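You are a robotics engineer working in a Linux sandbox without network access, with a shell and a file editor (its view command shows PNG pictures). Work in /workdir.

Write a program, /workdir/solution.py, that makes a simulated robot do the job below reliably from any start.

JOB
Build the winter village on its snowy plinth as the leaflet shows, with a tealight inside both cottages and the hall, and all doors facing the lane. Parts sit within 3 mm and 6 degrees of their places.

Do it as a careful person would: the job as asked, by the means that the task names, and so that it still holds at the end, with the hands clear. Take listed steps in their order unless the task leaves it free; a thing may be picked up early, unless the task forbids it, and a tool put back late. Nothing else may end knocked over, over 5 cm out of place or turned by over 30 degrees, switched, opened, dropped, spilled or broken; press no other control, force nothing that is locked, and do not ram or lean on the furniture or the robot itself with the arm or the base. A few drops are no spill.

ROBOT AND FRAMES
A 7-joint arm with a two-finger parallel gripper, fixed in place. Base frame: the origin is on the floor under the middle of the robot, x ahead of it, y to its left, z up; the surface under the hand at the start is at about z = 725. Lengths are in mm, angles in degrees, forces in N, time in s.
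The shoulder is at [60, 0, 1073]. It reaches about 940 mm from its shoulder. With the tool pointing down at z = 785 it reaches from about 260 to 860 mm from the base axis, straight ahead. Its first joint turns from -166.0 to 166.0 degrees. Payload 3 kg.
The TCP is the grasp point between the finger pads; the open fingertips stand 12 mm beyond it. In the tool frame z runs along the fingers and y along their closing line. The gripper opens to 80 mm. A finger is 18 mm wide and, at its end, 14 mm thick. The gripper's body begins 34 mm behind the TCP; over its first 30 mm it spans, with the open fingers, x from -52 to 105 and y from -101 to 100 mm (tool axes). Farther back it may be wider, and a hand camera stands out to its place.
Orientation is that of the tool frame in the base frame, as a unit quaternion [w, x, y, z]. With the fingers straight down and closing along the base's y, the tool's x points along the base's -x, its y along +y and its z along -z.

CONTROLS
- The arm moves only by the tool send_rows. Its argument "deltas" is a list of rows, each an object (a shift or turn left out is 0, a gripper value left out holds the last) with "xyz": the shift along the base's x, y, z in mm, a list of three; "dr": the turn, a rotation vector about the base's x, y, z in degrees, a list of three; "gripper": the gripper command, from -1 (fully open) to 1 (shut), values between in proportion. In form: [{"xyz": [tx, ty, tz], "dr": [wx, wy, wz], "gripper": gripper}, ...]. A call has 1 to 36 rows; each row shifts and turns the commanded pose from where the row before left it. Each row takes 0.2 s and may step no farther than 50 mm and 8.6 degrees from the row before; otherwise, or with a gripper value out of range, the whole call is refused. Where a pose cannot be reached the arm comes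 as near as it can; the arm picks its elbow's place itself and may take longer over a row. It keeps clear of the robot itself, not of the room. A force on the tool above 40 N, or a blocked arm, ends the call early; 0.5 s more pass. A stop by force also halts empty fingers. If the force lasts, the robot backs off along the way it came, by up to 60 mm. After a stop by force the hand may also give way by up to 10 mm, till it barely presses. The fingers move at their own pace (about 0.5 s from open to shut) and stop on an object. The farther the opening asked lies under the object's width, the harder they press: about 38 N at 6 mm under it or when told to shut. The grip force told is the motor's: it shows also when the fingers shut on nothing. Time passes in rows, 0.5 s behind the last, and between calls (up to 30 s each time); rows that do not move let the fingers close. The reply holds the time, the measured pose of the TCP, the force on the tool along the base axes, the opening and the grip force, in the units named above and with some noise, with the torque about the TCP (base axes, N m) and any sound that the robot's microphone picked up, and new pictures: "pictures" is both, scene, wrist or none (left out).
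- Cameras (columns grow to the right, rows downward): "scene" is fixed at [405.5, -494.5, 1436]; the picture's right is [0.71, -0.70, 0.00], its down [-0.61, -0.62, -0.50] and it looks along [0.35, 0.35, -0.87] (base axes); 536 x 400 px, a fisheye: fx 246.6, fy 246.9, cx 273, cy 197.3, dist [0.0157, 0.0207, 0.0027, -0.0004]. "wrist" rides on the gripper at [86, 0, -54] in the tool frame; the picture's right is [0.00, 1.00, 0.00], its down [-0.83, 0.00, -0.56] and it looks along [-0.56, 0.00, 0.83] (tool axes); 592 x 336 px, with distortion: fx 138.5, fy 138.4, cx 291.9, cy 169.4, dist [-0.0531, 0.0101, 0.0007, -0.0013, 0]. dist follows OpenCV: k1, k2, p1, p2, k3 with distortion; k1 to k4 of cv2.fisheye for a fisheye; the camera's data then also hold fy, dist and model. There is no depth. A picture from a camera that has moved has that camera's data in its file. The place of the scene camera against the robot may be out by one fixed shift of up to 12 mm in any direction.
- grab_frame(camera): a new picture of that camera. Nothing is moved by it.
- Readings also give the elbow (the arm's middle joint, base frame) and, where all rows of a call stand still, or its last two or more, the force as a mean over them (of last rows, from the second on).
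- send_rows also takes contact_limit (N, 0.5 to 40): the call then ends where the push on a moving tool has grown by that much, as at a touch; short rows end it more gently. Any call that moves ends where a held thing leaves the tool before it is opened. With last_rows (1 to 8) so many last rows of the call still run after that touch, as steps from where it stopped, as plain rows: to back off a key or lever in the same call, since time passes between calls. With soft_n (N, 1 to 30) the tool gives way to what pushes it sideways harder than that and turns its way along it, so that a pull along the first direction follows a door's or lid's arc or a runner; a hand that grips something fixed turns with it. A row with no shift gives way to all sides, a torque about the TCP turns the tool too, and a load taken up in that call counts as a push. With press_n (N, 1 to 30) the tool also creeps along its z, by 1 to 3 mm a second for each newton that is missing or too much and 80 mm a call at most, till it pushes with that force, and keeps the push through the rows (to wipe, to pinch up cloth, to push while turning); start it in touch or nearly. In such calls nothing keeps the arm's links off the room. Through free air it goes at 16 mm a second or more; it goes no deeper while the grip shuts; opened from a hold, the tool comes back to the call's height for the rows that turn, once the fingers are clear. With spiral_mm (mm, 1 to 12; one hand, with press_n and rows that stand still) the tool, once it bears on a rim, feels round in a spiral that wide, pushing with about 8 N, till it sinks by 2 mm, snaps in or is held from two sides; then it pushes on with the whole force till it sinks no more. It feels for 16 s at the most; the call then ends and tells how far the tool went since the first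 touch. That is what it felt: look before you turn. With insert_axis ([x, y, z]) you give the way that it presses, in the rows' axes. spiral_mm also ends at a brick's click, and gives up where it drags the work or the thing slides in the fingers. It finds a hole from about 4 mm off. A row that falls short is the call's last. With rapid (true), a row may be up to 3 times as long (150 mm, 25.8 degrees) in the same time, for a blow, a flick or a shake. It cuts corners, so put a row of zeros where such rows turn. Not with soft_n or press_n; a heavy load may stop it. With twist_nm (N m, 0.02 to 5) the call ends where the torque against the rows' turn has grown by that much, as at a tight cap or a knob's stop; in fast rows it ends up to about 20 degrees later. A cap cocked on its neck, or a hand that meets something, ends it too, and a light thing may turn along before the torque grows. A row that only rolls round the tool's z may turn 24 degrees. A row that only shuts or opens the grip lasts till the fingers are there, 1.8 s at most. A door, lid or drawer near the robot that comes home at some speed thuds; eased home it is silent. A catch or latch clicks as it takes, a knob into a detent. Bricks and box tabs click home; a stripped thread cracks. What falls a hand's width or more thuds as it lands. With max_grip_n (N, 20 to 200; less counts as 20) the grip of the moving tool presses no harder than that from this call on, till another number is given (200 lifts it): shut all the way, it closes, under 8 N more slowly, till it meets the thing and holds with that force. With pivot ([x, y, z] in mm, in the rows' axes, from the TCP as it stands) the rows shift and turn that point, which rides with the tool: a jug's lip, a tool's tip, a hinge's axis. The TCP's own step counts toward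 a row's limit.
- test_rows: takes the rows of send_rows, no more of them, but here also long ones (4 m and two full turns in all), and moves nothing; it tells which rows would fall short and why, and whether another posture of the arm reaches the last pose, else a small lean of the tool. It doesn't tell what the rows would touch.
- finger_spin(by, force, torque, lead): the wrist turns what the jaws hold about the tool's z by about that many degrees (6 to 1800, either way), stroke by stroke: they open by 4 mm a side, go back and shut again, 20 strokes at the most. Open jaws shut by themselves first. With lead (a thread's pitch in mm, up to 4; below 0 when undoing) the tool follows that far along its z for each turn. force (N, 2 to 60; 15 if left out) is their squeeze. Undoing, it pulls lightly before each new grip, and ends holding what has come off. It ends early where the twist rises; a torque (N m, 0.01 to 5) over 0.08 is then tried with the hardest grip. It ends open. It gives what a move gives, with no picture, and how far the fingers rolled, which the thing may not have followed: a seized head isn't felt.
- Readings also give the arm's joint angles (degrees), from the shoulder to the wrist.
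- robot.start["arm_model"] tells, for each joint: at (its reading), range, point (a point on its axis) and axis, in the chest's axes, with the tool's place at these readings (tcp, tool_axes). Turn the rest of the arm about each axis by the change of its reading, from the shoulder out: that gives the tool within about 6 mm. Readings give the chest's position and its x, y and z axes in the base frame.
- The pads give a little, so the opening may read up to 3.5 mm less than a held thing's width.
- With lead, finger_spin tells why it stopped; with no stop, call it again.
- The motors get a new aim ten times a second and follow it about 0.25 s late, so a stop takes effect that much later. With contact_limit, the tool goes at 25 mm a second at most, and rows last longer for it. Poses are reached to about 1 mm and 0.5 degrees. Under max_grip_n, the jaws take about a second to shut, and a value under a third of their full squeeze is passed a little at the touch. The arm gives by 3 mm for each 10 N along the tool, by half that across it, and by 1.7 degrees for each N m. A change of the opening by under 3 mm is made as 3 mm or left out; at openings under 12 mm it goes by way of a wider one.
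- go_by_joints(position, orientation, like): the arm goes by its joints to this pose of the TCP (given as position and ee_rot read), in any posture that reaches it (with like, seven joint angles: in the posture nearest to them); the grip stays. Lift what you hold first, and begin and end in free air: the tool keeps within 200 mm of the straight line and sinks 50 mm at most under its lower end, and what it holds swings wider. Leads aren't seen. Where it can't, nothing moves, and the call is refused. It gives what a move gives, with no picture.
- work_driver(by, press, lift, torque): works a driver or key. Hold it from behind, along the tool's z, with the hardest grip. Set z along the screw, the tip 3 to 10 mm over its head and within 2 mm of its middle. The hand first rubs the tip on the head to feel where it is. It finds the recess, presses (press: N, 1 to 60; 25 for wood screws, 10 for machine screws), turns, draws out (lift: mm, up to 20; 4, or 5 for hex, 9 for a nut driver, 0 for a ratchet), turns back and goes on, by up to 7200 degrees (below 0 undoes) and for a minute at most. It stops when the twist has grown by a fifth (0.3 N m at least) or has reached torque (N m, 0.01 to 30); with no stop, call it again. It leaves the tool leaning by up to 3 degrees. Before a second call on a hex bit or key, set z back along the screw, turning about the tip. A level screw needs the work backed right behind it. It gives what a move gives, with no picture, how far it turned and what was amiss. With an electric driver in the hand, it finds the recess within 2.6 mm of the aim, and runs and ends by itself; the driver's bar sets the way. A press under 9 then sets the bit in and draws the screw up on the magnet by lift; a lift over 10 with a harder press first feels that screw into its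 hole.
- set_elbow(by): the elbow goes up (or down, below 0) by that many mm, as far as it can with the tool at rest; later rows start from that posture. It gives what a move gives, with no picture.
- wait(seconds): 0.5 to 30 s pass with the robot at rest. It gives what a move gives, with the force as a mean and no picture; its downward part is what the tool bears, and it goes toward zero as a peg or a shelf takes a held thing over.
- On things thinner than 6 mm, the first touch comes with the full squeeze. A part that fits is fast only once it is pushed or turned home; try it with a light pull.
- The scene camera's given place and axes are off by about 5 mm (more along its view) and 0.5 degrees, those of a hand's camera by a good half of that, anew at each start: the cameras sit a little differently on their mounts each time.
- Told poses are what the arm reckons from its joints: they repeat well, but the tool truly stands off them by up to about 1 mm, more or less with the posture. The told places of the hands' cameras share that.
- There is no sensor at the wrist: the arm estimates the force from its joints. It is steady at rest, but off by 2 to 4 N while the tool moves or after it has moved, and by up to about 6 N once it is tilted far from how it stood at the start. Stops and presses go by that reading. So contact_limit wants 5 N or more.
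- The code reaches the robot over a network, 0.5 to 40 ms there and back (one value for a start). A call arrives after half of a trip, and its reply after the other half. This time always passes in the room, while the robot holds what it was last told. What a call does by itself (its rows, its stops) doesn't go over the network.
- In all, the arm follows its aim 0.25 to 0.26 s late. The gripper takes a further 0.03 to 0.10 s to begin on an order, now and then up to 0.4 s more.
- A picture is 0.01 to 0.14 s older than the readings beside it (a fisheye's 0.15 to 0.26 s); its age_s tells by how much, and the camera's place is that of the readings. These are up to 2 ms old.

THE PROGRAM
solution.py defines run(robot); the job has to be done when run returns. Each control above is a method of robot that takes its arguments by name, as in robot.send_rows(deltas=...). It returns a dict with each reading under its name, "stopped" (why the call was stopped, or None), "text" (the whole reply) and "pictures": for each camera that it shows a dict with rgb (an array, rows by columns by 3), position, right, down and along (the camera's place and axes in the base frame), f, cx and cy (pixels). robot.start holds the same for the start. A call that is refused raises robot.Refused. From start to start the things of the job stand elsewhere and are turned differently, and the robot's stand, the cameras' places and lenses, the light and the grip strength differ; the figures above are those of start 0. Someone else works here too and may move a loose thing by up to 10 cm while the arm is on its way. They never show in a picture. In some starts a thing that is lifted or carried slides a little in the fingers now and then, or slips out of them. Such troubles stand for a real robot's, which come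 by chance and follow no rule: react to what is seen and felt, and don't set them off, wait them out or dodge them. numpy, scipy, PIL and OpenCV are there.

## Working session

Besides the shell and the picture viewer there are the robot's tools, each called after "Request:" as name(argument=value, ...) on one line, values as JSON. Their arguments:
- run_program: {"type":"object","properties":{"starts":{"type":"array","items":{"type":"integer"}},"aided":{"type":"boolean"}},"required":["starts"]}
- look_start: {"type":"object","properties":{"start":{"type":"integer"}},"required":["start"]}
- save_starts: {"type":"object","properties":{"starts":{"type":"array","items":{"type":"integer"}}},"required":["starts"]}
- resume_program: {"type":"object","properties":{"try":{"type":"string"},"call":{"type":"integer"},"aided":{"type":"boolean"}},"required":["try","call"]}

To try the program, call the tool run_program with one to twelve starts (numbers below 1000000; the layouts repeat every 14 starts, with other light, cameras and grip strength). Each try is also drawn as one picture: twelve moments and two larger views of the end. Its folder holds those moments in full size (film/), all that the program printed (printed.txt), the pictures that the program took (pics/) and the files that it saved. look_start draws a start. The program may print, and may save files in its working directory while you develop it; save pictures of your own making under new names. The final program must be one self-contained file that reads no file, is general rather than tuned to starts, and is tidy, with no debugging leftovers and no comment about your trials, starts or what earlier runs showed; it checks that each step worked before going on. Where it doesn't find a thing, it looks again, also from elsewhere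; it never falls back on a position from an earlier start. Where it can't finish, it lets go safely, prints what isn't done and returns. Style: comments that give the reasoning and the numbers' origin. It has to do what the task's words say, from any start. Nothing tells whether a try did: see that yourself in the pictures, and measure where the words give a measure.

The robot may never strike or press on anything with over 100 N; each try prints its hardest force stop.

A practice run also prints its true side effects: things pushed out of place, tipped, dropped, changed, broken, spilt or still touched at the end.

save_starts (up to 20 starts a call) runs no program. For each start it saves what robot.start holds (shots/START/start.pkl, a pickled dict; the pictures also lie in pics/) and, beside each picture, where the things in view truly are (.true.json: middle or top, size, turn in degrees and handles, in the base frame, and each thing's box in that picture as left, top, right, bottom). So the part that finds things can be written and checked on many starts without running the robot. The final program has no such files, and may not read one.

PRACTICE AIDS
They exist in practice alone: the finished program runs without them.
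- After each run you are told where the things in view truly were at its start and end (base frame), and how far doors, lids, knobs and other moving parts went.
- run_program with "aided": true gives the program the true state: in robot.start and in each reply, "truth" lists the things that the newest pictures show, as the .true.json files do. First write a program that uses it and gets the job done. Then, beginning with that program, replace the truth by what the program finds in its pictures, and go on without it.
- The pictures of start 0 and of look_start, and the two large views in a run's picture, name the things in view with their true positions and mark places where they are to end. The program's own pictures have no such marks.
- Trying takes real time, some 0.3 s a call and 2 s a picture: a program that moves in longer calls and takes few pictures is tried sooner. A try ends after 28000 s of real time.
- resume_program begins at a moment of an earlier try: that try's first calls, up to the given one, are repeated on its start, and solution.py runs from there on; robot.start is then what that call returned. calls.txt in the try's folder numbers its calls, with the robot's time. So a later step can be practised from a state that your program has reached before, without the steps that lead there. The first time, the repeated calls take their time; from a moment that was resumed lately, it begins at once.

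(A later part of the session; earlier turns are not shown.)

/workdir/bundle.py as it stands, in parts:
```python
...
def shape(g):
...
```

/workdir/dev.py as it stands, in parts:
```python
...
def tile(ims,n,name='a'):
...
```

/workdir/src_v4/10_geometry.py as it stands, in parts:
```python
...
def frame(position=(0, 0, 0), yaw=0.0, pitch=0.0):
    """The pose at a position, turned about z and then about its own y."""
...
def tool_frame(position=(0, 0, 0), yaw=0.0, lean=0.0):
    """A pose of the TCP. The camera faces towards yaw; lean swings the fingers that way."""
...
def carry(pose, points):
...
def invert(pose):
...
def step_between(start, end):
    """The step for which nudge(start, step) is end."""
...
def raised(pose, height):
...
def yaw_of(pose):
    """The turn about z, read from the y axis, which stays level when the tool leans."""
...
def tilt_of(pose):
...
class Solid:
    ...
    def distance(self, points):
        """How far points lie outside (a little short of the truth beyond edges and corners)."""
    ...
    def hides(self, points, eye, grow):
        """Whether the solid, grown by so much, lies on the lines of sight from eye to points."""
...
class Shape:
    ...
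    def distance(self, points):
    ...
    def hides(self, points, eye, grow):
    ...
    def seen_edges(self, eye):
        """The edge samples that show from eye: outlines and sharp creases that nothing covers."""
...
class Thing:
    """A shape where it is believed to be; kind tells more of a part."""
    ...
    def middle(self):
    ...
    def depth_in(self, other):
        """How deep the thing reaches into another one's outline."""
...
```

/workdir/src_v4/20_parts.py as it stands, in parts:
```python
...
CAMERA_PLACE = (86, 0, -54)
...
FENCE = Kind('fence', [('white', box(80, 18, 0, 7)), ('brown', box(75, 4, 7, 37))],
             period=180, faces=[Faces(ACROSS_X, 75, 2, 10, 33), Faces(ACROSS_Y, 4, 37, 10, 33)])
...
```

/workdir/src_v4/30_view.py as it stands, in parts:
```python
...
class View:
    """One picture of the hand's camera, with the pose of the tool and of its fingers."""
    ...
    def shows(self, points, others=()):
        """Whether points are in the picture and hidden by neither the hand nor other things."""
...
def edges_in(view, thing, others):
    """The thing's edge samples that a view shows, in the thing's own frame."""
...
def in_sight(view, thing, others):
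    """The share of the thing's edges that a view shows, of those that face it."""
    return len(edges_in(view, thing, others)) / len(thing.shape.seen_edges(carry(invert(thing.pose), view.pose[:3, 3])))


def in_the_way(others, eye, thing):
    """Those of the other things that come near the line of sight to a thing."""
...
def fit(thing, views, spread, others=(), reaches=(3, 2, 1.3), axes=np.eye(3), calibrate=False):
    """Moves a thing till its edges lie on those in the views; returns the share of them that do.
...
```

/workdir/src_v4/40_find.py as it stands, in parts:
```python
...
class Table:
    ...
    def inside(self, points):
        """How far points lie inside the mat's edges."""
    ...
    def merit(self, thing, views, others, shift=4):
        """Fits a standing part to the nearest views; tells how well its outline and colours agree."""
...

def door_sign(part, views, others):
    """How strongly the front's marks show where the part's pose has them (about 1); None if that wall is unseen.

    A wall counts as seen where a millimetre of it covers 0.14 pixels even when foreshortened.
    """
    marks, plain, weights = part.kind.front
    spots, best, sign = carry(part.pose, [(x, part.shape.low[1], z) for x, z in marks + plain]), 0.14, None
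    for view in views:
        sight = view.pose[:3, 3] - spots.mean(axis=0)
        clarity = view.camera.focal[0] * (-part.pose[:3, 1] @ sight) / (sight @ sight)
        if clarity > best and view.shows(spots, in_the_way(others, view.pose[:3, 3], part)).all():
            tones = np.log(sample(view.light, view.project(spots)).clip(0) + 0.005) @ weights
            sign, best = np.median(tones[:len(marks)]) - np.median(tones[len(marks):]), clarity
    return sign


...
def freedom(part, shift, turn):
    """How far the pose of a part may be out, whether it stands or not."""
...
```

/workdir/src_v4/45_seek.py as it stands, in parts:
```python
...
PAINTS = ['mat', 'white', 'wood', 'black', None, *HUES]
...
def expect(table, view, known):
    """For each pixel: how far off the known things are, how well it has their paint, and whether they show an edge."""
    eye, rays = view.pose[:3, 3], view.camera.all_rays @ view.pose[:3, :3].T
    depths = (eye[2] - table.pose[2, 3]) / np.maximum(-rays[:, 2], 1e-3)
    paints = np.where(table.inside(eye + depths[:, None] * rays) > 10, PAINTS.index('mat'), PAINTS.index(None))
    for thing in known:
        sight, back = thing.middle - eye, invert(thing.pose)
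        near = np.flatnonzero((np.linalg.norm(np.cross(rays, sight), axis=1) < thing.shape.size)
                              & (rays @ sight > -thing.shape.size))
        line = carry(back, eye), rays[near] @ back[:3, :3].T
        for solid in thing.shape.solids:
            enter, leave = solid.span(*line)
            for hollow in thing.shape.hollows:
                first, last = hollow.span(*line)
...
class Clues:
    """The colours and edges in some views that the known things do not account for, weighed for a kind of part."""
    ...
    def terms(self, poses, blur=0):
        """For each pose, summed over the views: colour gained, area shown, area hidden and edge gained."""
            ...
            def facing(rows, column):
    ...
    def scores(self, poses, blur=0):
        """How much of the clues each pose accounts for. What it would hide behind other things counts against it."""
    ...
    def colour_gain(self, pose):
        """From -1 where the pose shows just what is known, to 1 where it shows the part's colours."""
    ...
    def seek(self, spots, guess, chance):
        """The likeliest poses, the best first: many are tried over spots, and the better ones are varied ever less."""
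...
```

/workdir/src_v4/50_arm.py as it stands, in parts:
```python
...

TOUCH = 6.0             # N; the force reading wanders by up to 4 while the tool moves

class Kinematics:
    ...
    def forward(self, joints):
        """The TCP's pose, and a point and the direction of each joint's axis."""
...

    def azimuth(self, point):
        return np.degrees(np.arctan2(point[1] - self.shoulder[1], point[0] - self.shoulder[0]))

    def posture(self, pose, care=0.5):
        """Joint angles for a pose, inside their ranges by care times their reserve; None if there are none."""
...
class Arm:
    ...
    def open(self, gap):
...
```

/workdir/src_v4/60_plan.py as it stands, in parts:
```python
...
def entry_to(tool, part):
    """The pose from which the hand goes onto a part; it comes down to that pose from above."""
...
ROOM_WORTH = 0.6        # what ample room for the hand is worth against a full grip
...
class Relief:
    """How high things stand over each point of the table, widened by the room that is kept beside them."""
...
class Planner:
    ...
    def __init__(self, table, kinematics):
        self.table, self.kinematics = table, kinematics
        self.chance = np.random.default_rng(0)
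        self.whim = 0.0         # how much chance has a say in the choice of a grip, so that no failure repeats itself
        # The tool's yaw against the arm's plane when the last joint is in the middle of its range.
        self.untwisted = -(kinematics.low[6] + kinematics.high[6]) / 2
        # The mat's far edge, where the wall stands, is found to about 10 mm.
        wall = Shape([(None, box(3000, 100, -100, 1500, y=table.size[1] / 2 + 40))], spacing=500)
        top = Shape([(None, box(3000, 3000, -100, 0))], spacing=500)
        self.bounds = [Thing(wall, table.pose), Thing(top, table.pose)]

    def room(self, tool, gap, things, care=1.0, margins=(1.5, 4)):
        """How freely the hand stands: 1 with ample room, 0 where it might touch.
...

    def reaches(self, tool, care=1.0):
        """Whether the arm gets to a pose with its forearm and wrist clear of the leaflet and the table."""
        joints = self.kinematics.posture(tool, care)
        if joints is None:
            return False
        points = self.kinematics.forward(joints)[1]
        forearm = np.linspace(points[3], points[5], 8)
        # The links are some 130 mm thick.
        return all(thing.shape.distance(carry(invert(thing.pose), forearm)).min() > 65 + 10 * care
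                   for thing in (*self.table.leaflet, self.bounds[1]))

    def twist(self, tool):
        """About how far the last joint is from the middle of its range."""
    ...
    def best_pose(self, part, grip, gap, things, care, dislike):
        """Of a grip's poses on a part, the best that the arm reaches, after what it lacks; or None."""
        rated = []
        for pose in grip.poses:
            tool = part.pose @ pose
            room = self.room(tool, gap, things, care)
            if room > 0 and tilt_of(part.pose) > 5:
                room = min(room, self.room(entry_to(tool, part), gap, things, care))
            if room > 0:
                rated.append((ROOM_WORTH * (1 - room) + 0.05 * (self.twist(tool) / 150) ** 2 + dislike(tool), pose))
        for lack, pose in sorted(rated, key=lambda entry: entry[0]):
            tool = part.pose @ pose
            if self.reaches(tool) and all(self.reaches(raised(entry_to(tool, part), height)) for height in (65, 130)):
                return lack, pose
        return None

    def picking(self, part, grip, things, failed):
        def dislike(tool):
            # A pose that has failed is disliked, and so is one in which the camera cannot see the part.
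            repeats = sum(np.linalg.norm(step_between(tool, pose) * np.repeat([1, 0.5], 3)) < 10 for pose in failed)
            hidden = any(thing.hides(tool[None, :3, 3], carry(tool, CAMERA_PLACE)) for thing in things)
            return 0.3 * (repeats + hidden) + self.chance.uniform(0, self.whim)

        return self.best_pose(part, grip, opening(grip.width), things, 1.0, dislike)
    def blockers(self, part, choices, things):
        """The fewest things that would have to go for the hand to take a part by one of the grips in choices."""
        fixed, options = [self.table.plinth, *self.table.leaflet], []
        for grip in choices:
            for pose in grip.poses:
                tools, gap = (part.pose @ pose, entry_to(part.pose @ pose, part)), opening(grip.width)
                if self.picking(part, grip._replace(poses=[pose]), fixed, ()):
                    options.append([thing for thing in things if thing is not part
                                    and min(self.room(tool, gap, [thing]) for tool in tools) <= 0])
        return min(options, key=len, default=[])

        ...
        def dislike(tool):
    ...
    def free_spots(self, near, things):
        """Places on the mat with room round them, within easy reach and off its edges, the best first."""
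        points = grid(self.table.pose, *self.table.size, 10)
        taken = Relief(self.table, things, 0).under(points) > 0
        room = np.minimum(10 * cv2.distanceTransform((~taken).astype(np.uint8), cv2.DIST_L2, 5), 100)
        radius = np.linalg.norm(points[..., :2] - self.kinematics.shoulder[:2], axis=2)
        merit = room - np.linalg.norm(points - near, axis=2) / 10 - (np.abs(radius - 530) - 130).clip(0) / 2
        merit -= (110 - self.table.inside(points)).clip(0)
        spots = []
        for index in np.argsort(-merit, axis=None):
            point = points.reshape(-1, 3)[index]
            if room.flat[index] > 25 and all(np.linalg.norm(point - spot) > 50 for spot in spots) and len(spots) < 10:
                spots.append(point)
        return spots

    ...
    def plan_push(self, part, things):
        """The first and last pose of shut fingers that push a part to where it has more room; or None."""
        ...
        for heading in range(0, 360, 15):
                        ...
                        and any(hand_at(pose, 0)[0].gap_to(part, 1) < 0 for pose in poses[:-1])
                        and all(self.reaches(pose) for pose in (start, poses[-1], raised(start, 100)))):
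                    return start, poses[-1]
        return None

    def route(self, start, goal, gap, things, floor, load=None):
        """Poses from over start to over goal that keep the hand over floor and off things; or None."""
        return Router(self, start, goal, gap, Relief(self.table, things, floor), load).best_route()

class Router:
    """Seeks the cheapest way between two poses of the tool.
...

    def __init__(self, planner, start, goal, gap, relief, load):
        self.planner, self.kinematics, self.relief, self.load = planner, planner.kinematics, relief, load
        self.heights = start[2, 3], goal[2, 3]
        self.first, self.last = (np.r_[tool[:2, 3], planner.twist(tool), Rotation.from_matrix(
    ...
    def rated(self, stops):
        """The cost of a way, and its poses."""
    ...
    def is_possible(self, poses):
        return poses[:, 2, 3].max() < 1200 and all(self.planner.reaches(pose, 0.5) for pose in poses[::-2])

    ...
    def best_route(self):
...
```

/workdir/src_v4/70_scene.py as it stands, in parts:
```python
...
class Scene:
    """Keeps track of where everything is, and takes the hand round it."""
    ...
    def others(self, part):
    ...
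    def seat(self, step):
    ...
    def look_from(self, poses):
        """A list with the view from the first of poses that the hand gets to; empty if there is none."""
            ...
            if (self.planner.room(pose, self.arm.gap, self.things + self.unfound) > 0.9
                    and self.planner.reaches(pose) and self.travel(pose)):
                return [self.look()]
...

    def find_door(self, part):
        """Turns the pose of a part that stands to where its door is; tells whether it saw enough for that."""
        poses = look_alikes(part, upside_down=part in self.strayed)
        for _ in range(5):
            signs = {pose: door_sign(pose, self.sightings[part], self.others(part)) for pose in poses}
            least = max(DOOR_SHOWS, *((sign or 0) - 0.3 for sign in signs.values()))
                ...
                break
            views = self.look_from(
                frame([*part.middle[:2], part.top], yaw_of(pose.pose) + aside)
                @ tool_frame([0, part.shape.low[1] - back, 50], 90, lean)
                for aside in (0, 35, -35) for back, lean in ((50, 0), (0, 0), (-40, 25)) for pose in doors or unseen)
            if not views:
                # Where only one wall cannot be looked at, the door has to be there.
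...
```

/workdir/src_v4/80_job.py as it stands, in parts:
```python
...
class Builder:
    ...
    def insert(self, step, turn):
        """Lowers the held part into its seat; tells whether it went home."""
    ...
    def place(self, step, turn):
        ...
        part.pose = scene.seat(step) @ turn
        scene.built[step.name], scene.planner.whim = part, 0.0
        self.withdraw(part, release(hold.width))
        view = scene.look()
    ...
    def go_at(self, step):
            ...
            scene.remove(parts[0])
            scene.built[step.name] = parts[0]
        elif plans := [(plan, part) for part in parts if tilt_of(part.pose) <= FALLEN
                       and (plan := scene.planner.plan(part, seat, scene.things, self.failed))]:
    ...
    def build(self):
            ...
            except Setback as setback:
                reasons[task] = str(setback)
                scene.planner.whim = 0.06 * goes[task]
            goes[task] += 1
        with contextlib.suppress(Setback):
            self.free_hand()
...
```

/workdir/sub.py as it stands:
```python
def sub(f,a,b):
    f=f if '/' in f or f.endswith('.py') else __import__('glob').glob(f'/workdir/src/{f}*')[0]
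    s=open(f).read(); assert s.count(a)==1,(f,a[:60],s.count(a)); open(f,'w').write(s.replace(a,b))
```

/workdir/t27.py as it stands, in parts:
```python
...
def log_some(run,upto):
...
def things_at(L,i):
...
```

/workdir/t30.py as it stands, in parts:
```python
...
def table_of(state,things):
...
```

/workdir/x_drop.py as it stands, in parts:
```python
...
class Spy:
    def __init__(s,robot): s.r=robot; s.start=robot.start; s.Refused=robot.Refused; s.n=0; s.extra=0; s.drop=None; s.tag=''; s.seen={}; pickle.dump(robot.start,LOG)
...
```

View /workdir/v/a.png

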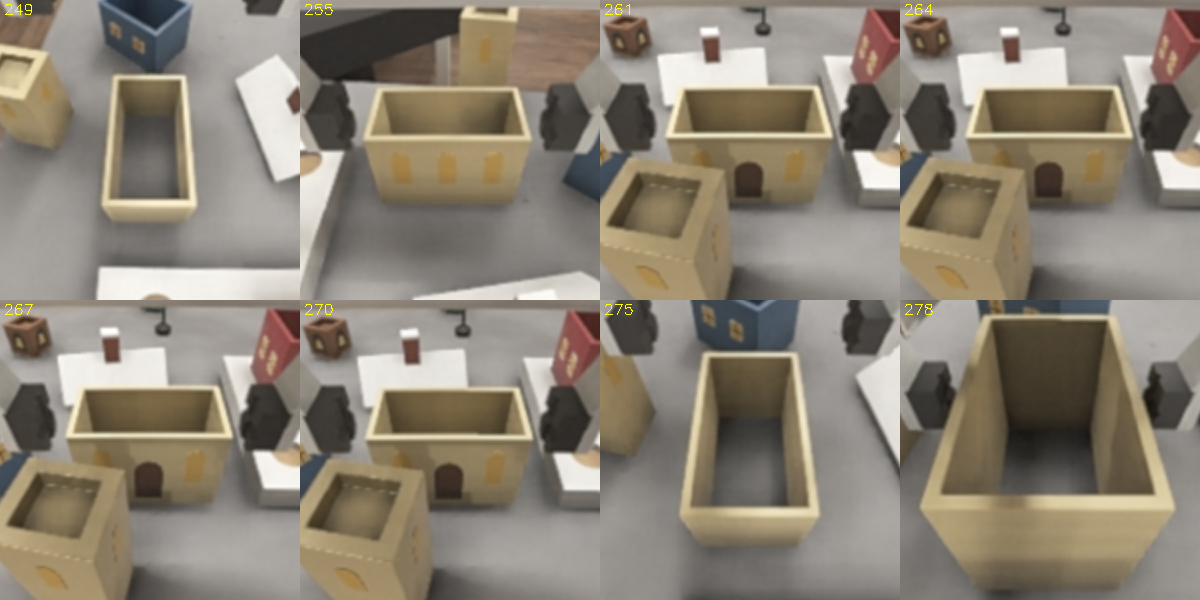

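```bash
cd /workdir; cat > /tmp/e1.py <<'EOF'
import sys; sys.path.insert(0,'/workdir')
from sub import sub
sub('50','''    def azimuth(self, point):''','''    def forearm(self, joints):
        """The middles of balls that make up the forearm; each is FOREARM in radius."""
        _, points, axes = self.forward(joints)
        spine = np.linspace(points[3], points[5], 8)
        # At the wrist, the sixth joint's housing stands out 130 mm to one side.
        return np.vstack([spine, spine[4:] + np.outer((30, 55, 65, 72), axes[5])])

    def azimuth(self, point):''')
sub('50','''TOUCH = 6.0 ''','''FOREARM = 60.0          # half the thickness of the arm's links
TOUCH = 6.0 ''')
sub('60','''    def reaches(self, tool, care=1.0):
        """Whether the arm gets to a pose with its forearm and wrist clear of the leaflet and the table."""
        joints = self.kinematics.posture(tool, care)
        if joints is None:
            return False
        points = self.kinematics.forward(joints)[1]
        forearm = np.linspace(points[3], points[5], 8)
        # The links are some 130 mm thick.
        return all(thing.shape.distance(carry(invert(thing.pose), forearm)).min() > 65 + 10 * care
                   for thing in (*self.table.leaflet, self.bounds[1]))
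''','''    def reaches(self, tool, things, care=1.0):
        """Whether the arm gets to a pose with its forearm clear of things and of the table."""
        joints = self.kinematics.posture(tool, care)
        if joints is None:
            return False
        # The arm's own choice of its elbow's place shifts the forearm a little.
        balls, least = self.kinematics.forearm(joints), FOREARM + 5 + 10 * care
        return all(thing.shape.distance(carry(invert(thing.pose), balls)).min() > least
                   for thing in (*things, self.bounds[1]) if thing.top > balls[:, 2].min() - least)
''')
sub('60','''            if room > 0:
                rated.append((ROOM_WORTH * (1 - room) + 0.05 * (self.twist(tool) / 150) ** 2 + dislike(tool), pose))
        for lack, pose in sorted(rated, key=lambda entry: entry[0]):
            tool = part.pose @ pose
            if self.reaches(tool) and all(self.reaches(raised(entry_to(tool, part), height)) for height in (65, 130)):
                return lack, pose
''','''            if room > 0 and (lack := dislike(tool)) < np.inf:
                rated.append((lack + ROOM_WORTH * (1 - room) + 0.05 * (self.twist(tool) / 150) ** 2, pose))
        for lack, pose in sorted(rated, key=lambda entry: entry[0]):
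            tool = part.pose @ pose
            way = (tool, raised(entry_to(tool, part), 65), raised(entry_to(tool, part), 130))
            if all(self.reaches(stop, things) for stop in way):
                return lack, pose
''')
sub('60','''            # A pose that has failed is disliked, and so is one in which the camera cannot see the part.
''','''            # A pose that has failed is disliked, and so is one in which the camera cannot see the part.
            # After a second failure it is ruled out.
''')
sub('60','''            return 0.3 * (repeats + hidden) + self.chance.uniform(0, self.whim)
''','''            return 0.3 * (repeats + hidden) + self.chance.uniform(0, self.whim) if repeats < 2 else np.inf
''')
sub('60','''                    options.append([thing for thing in things if thing is not part
                                    and min(self.room(tool, gap, [thing]) for tool in tools) <= 0])
''','''                    options.append([thing for thing in things if thing is not part and not (
                        all(self.room(tool, gap, [thing]) for tool in tools) and self.reaches(tools[0], [thing]))])
''')
sub('60','''all(self.reaches(pose) for pose in (start, poses[-1], raised(start, 100)))''','''all(self.reaches(pose, things) for pose in (start, poses[-1], raised(start, 100)))''')
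sub('60','''        merit -= (110 - self.table.inside(points)).clip(0)
''','''        merit -= (110 - self.table.inside(points)).clip(0) + self.chance.uniform(0, 300 * self.whim, merit.shape)
''')
sub('60','''        return Router(self, start, goal, gap, Relief(self.table, things, floor), load).best_route()''',
'''        return Router(self, start, goal, gap, things, floor, load).best_route()''')
sub('60','''    def __init__(self, planner, start, goal, gap, relief, load):
        self.planner, self.kinematics, self.relief, self.load = planner, planner.kinematics, relief, load
''','''    def __init__(self, planner, start, goal, gap, things, floor, load):
        self.planner, self.kinematics, self.things, self.load = planner, planner.kinematics, things, load
        self.relief = Relief(planner.table, things, floor)
''')
sub('60','''        return poses[:, 2, 3].max() < 1200 and all(self.planner.reaches(pose, 0.5) for pose in poses[::-2])''',
'''        # Anything higher comes of a way that touches the wall.
        return (poses[:, 2, 3].max() < 1200
                and all(self.planner.reaches(pose, self.things, 0.5) for pose in poses[::-2]))''')
sub('70','''self.planner.reaches(pose) and self.travel''','''self.planner.reaches(pose, self.things) and self.travel''')
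sub('40','''def door_sign(part, views, others):''','''def front_spots(part):
    """The spots on the front's marks, and then those beside them."""
    return carry(part.pose, [(x, part.shape.low[1], z) for x, z in part.kind.front.marks + part.kind.front.plain])


def door_sign(part, views, others):''')
sub('40','''    marks, plain, weights = part.kind.front
    spots, best, sign = carry(part.pose, [(x, part.shape.low[1], z) for x, z in marks + plain]), 0.14, None
''','''    marks, _, weights = part.kind.front
    spots, best, sign = front_spots(part), 0.14, None
''')
sub('70','''    def find_door(self, part):''','''    def facing(self, part, walls):
        """Poses of the tool, not taken yet, with a free view of the front of one of a part's look-alikes."""
        for aside, (back, lean), wall in itertools.product((0, 35, -35), ((50, 0), (0, 0), (-40, 25)), walls):
            tool = (frame([*part.middle[:2], part.top], yaw_of(wall.pose) + aside)
                    @ tool_frame([0, part.shape.low[1] - back, 50], 90, lean))
            hidden = any(other.hides(front_spots(wall), carry(tool, CAMERA_PLACE), 3).any()
                         for other in self.others(part))
            if not hidden and all(np.abs(step_between(tool, view.tool)).max() > 5 for view in self.sightings[part]):
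                yield tool

    def find_door(self, part):''')
sub('70','''            views = self.look_from(
                frame([*part.middle[:2], part.top], yaw_of(pose.pose) + aside)
                @ tool_frame([0, part.shape.low[1] - back, 50], 90, lean)
                for aside in (0, 35, -35) for back, lean in ((50, 0), (0, 0), (-40, 25)) for pose in doors or unseen)
''','''            views = self.look_from(self.facing(part, doors or unseen))
''')
sub('70','''        for _ in range(5):
            signs = {''','''        for _ in range(7):
            signs = {''')
sub('80','''                reasons[task] = str(setback)
                scene.planner.whim = 0.06 * goes[task]
            goes[task] += 1
''','''                reasons[task] = str(setback)
            scene.planner.whim = 0.06 * goes[task] * (task not in scene.built)
            goes[task] += 1
''')
sub('80','''        scene.built[step.name], scene.planner.whim = part, 0.0
''','''        scene.built[step.name] = part
''')
sub('60','''        self.whim = 0.0         # how much chance has a say in the choice of a grip, so that no failure repeats itself''',
'''        self.whim = 0.0         # the say that chance has in choosing grips and spots, so that no failure repeats itself''')
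EOF
python /tmp/e1.py; grep -n "reaches(" src/*.py | cut -c1-150; awk 'length>120{print FILENAME":"FNR": "length}' src/*.py; awk '/call 10[0-9][0-9]|call 1[1-4][0-9][0-9]/' runs/030_start54/debug.txt | cut -c1-140 | head -40
```

```text
src/60_plan.py:232:    def reaches(self, tool, things, care=1.0):
src/60_plan.py:259:            if all(self.reaches(stop, things) for stop in way):
src/60_plan.py:281:                        all(self.room(tool, gap, [thing]) for tool in tools) and self.reaches(tools[0], [thing]))])
src/60_plan.py:367:                        and all(self.reaches(pose, things) for pose in (start, poses[-1], raised(start, 100)))):
src/60_plan.py:441:                and all(self.planner.reaches(pose, self.things, 0.5) for pose in poses[::-2]))
src/70_scene.py:101:                    and self.planner.reaches(pose, self.things) and self.travel(pose)):
  LOST fence [404.6 144.9 758. ] call 1022 t 1801.0 no truth
 INSPECTED call 1022 t 1801.0 17
  SOUGHT fence call 1037 t 1828.5 4 [234.8 210.5 726.6] merit 0.5 no truth
  SOUGHT fence call 1051 t 1866.1 4 [230.8 323.9 729.6] merit 0.41 no truth
  SOUGHT fence call 1068 t 1901.6 4 [412.7 139.7 746.3] merit 0.71 no truth
  SOUGHT fence call 1085 t 1939.4 4 [239.4 251.5 732.8] merit 0.46 no truth
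  SOUGHT fence call 1102 t 1982.1 4 [411.3 145.6 751.2] merit 0.73 no truth
  SOUGHT fence call 1116 t 2014.4 4 [238.  245.5 730.7] merit 0.46 no truth
  SOUGHT fence call 1143 t 2073.5 12 [405.5 144.4 758.7] merit 0.8 no truth
  SOUGHT fence call 1162 t 2133.3 4 [245.8 209.2 743.7] merit 0.34 no truth
  SOUGHT fence call 1176 t 2171.5 4 [233.6 278.1 720.6] merit 0.48 no truth
  SOUGHT fence call 1192 t 2206.3 4 [406.8 144.9 756.6] merit 0.69 no truth
SETBACK it is not to be seen call 1192 t 2206.3 [233.6, 277.9, 876.6] 80.0
  SOUGHT fence call 1207 t 2241.0 4 [236.3 236.  726.8] merit 0.41 no truth
  SOUGHT fence call 1224 t 2282.8 4 [412.9 146.1 748.7] merit 0.68 no truth
  SOUGHT fence call 1238 t 2316.1 4 [234.  223.8 724.7] merit 0.46 no truth
  SOUGHT fence call 1265 t 2380.7 12 [405.  145.2 759.6] merit 0.7 no truth
  SOUGHT fence call 1285 t 2441.1 4 [235.5 280.3 727. ] merit 0.47 no truth
  SOUGHT fence call 1299 t 2474.5 4 [406.7 144.7 754.8] merit 0.83 no truth
  SOUGHT fence call 1311 t 2501.5 4 [245.1 281.  740.9] merit 0.41 no truth
SETBACK it is not to be seen call 1311 t 2501.5 [406.0, 144.6, 916.5] 80.0
  SOUGHT fence call 1324 t 2530.7 4 [238.8 175.3 732.5] merit 0.34 no truth
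  SOUGHT fence call 1340 t 2568.6 4 [230.7 385.3 745.6] merit 0.39 no truth
  SOUGHT fence call 1352 t 2598.6 4 [234.6 463.9 721.8] merit 0.47 no truth
  SOUGHT fence call 1379 t 2665.3 12 [405.  145.1 758.6] merit 0.73 no truth
  SOUGHT fence call 1398 t 2725.2 4 [238.3 255.7 730.8] merit 0.49 no truth
  SOUGHT fence call 1414 t 2765.8 4 [402.  145.8 758.1] merit 0.66 no truth
  SOUGHT fence call 1431 t 2802.6 4 [405.3 144.8 759.1] merit 0.57 no truth
  FOUND fence [405.1 144.9 758. ] call 1431 t 2802.6 no truth
 INSPECTED call 1456 t 2857.6 18
```

```bash
cd /workdir; cat > t51.py <<'EOF'
exec(open('t40.py').read())
st,L,cam=log_some('030_start54',1040)
I=[i for i in range(995,1023) if L[i][2]['pictures']]; print(I)
I=I[-6:]; V=[View(cam,L[i][2]) for i in I]; T=things_at(L,I[-1]); tb=table_of(L[I[-1]][1]['state'],T)
f=[t for t in T if t.kind is FENCE][0]; O=[t for t in T if t is not f]; print(f.middle,yaw_of(f.pose),yaw_of(T[0].pose))
print([(round(np.linalg.norm(f.middle-v.pose[:3,3])),round(in_sight(v,f,T),2)) for v in V])
for share in (.5,.3):
  sh=[v for v in V if np.linalg.norm(f.middle-v.pose[:3,3])<300 and in_sight(v,f,T)>share]
  if sh:
    t=Thing(FENCE,f.pose); e=fit(t,sh,freedom(f,3,4),O,reaches=(4,3,2,1.3)); print(share,len(sh),e,Clues(tb,sh,FENCE,O).colour_gain(t.pose))
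    for h in (0,4):
        t=Thing(FENCE,raised(f.pose,h)); e=fit(t,sh,[3,3,3,6,6,2],O,(5,4,3,2,1.3)); print(h,e,step_between(f.pose,t.pose),np.linalg.norm(t.corners-f.corners,axis=1).max())
tile([pic(L,cam,i,3,50,centre=f.middle,marks=True) for i in I]+[pic(L,cam,i,3,50,centre=f.middle,marks=False) for i in I],4)
EOF
python t51.py
```

```text
[1000, 1004, 1008, 1014, 1018, 1022]
[404.64 144.93 758.04] 89.3149886895019 -90.50319278268188
[(216, 0.34), (181, 0.36), (231, 0.39), (165, 0.0), (287, 0.39), (273, 0.05)]
0.3 4 0.5929858 0.18419210679240278
0 0.61742157 [ 1.2  -0.38  3.15 -1.74 -0.86  0.24] 4.708960744456347
4 0.5753586 [ 0.6   1.48  0.61 -0.17  0.16  0.4 ] 2.0056347788480604
```

View /workdir/v/a.png

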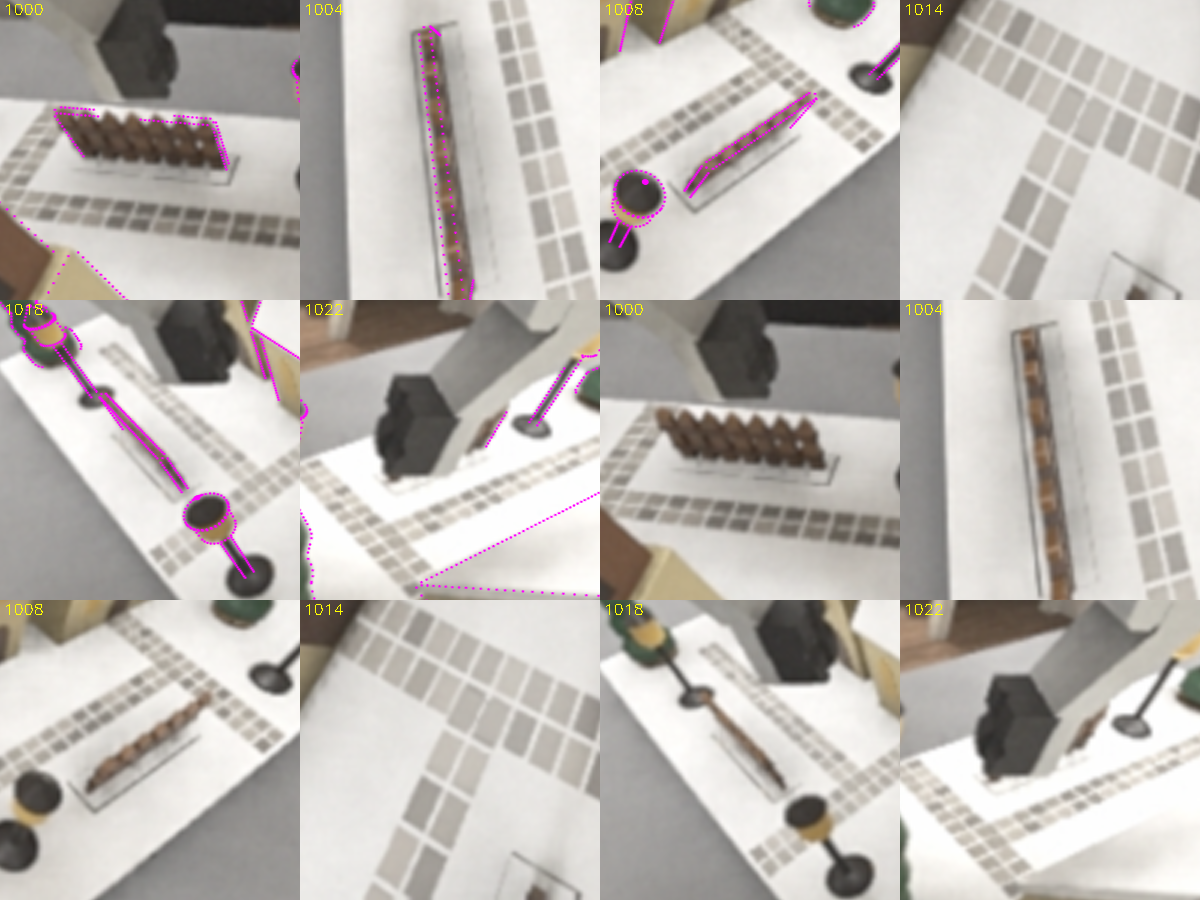

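```bash
cd /workdir; cat > /tmp/e1.py <<'EOF'
import sys; sys.path.insert(0,'/workdir')
from sub import sub
sub('30','''    """The share of the thing's edges that a view shows, of those that face it."""
    return len(edges_in(view, thing, others)) / len(thing.shape.seen_edges(carry(invert(thing.pose), view.pose[:3, 3])))
''','''    """The share of the thing's edges that a view shows, of those that face it and are not sunk into a seat."""
    eye = view.pose[:3, 3]
    points = carry(thing.pose, thing.shape.seen_edges(carry(invert(thing.pose), eye))[:, :3])
    others = in_the_way(others, eye, thing)
    for other in others:
        points = points[other.shape.distance(carry(invert(other.pose), points)) > 1.5]
    return view.shows(points, others).mean() if len(points) >= 8 else 0.0
''')
sub('45','''    paints = np.where(table.inside(eye + depths[:, None] * rays) > 10, PAINTS.index('mat'), PAINTS.index(None))
''','''    # The table's wooden rim shows round the mat, whose edges are known to about 10 mm.
    border = np.digitize(table.inside(eye + depths[:, None] * rays), (-35, 10))
    paints = np.array([PAINTS.index(paint) for paint in (None, 'wood', 'mat')])[border]
''')
EOF
python /tmp/e1.py; cat > t52.py <<'EOF'
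exec(open('t40.py').read())
st,L,cam=log_some('030_start54',1090)
for end in (1037,1068):
    I=[i for i in range(1023,end+1) if L[i][2]['pictures']][-4:]
    V=[View(cam,L[i][2]) for i in I]; T=things_at(L,I[-1]); tb=table_of(L[I[-1]][1]['state'],T)
    sc=Scene(None); sc.table=tb; sc.plinth=T[0]; sc.loose=T[2:]
    lost=Thing(FENCE,L[I[-1]][1]['state']['lost'][0][1])
    h,m=sc.seek(lost,V,lost.middle+sc.chance.normal(0,70,(6000,3))); print(I,h.middle,m,tilt_of(h.pose),[round(in_sight(v,h,T),2) for v in V])
EOF
python t52.py; cat t42.py | cut -c1-250
```

```text
[1026, 1029, 1032, 1037] [404.44 144.87 754.43] 0.5380290911080581 120.30244931153295 [np.float64(1.0), np.float64(1.0), np.float64(1.0), np.float64(1.0)]
[1056, 1059, 1062, 1068] [412.93 134.88 751.06] 0.8010473003499504 47.624503437362215 [np.float64(1.0), np.float64(0.0), np.float64(0.71), np.float64(0.58)]
exec(open('t40.py').read())
R=collections.defaultdict(lambda:collections.defaultdict(list))
for run in A2[1:]:
    last=collections.deque(maxlen=6)
    for i,(n,k,r),cam in stream(run):
        if r['pictures']: last.append((i,k,r))
    V=[View(cam,r) for i,k,r in last]; T=[Thing(KINDS[n],p) for n,p in last[-1][1]['state']['things']]
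    for t in T[2:]:
        O=[o for o in T if o is not t]
        S=[v for v in V if np.linalg.norm(t.middle-v.pose[:3,3])<300 and in_sight(v,t,O)>.3]
        if not S: continue
        w=t.shape.solids[-1].corners if 'roof' in t.kind.name else t.shape.corners[t.shape.corners[:,2]<.1]
        wx,wy=np.ptp(w[:,0]),np.ptp(w[:,1])
        for name,off in (('ok',np.eye(4)),('up',frame([0,0,7])),('tx',frame([0,0,3.5],pitch=np.degrees(7/wx))),('ty',frame(yaw=90)@frame([0,0,3.5],pitch=np.degrees(7/wy))@frame(yaw=-90))):
            b=Thing(t.kind,t.pose@invert(off)); res=[]
            for z in (0,4):
                tr=Thing(t.kind,raised(b.pose,z)); e=fit(tr,S,[3,3,3,6,6,2],O,reaches=(5,4,3,2,1.3)); res.append((e,np.linalg.norm(tr.corners-b.corners,axis=1).max()))
            R[t.kind.name][name].append(f'{max(res)[1]:.1f}')
for k,v in R.items():
    print(k,' || '.join(n+' '+' '.join(x) for n,x in v.items()))
```

```bash
cd /workdir; cat >> t52.py <<'EOF'
    C=Clues(tb,V,FENCE,T); t=Thing(FENCE,lost.pose); e=fit(t,V,[2,2,2,4,4,4],T); e2=fit(h,V,[2,2,2,4,4,4],T)
    print(' true',round(e,2),C.terms(np.array([lost.pose,t.pose])).T.round().tolist(),C.scores(np.array([lost.pose,t.pose])),' found',round(e2,2),C.terms(h.pose[None]).T.round().tolist(),C.scores(h.pose[None]),'depth',h.depth_in(T[0]))
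EOF
python t52.py
```

```text
[1026, 1029, 1032, 1037] [404.44 144.87 754.43] 0.5380290911080581 120.30244931153295 [np.float64(1.0), np.float64(1.0), np.float64(1.0), np.float64(1.0)]
 true 0.57 [[361.0, 7578.0, 110.0, 34.0], [131.0, 7596.0, 94.0, 60.0]] [542.69 471.84]  found 0.55 [[111.0, 11559.0, 0.0, 80.0]] [588.54] depth 2.9825797667832816
[1056, 1059, 1062, 1068] [412.93 134.88 751.06] 0.8010473003499504 47.624503437362215 [np.float64(1.0), np.float64(0.0), np.float64(0.71), np.float64(0.58)]
 true 0.51 [[1966.0, 5519.0, 549.0, 20.0], [2098.0, 5606.0, 512.0, 18.0]] [1976.65 2104.89]  found 0.51 [[2392.0, 5567.0, 162.0, -10.0]] [2298.09] depth 10.844784260612169
```

```bash
cd /workdir && wc -l src/* && cat mk.py && cat sub.py && ls runs | tail -20
```

```text
    20 src/00_head.py
   257 src/10_geometry.py
   156 src/20_parts.py
   198 src/30_view.py
   295 src/40_find.py
   169 src/45_seek.py
   177 src/50_arm.py
   472 src/60_plan.py
    60 src/65_hold.py
   332 src/70_scene.py
   308 src/80_job.py
  2444 total
import sys,glob
files=sorted(glob.glob('/workdir/src/*.py'))
def source(upto='99'): return ''.join(open(f).read() for f in files if f.split('/')[-1][:2]<=upto)
if __name__=='__main__':
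    s=source(sys.argv[2] if len(sys.argv)>2 else '99')
    if len(sys.argv)>1 and sys.argv[1]!='-': s+='\n\n'+open(sys.argv[1]).read()
    open('/workdir/solution.py','w').write(s)
def sub(f,a,b):
    f=f if '/' in f or f.endswith('.py') else __import__('glob').glob(f'/workdir/src/{f}*')[0]
    s=open(f).read(); assert s.count(a)==1,(f,a[:60],s.count(a)); open(f,'w').write(s.replace(a,b))
026_start30
026_start31
026_start35
026_start36
027_start31
028_start31
029_start41
029_start42
029_start43
029_start44
029_start45
029_start46
029_start47
029_start48
030_start49
030_start50
030_start51
030_start52
030_start53
030_start54
```

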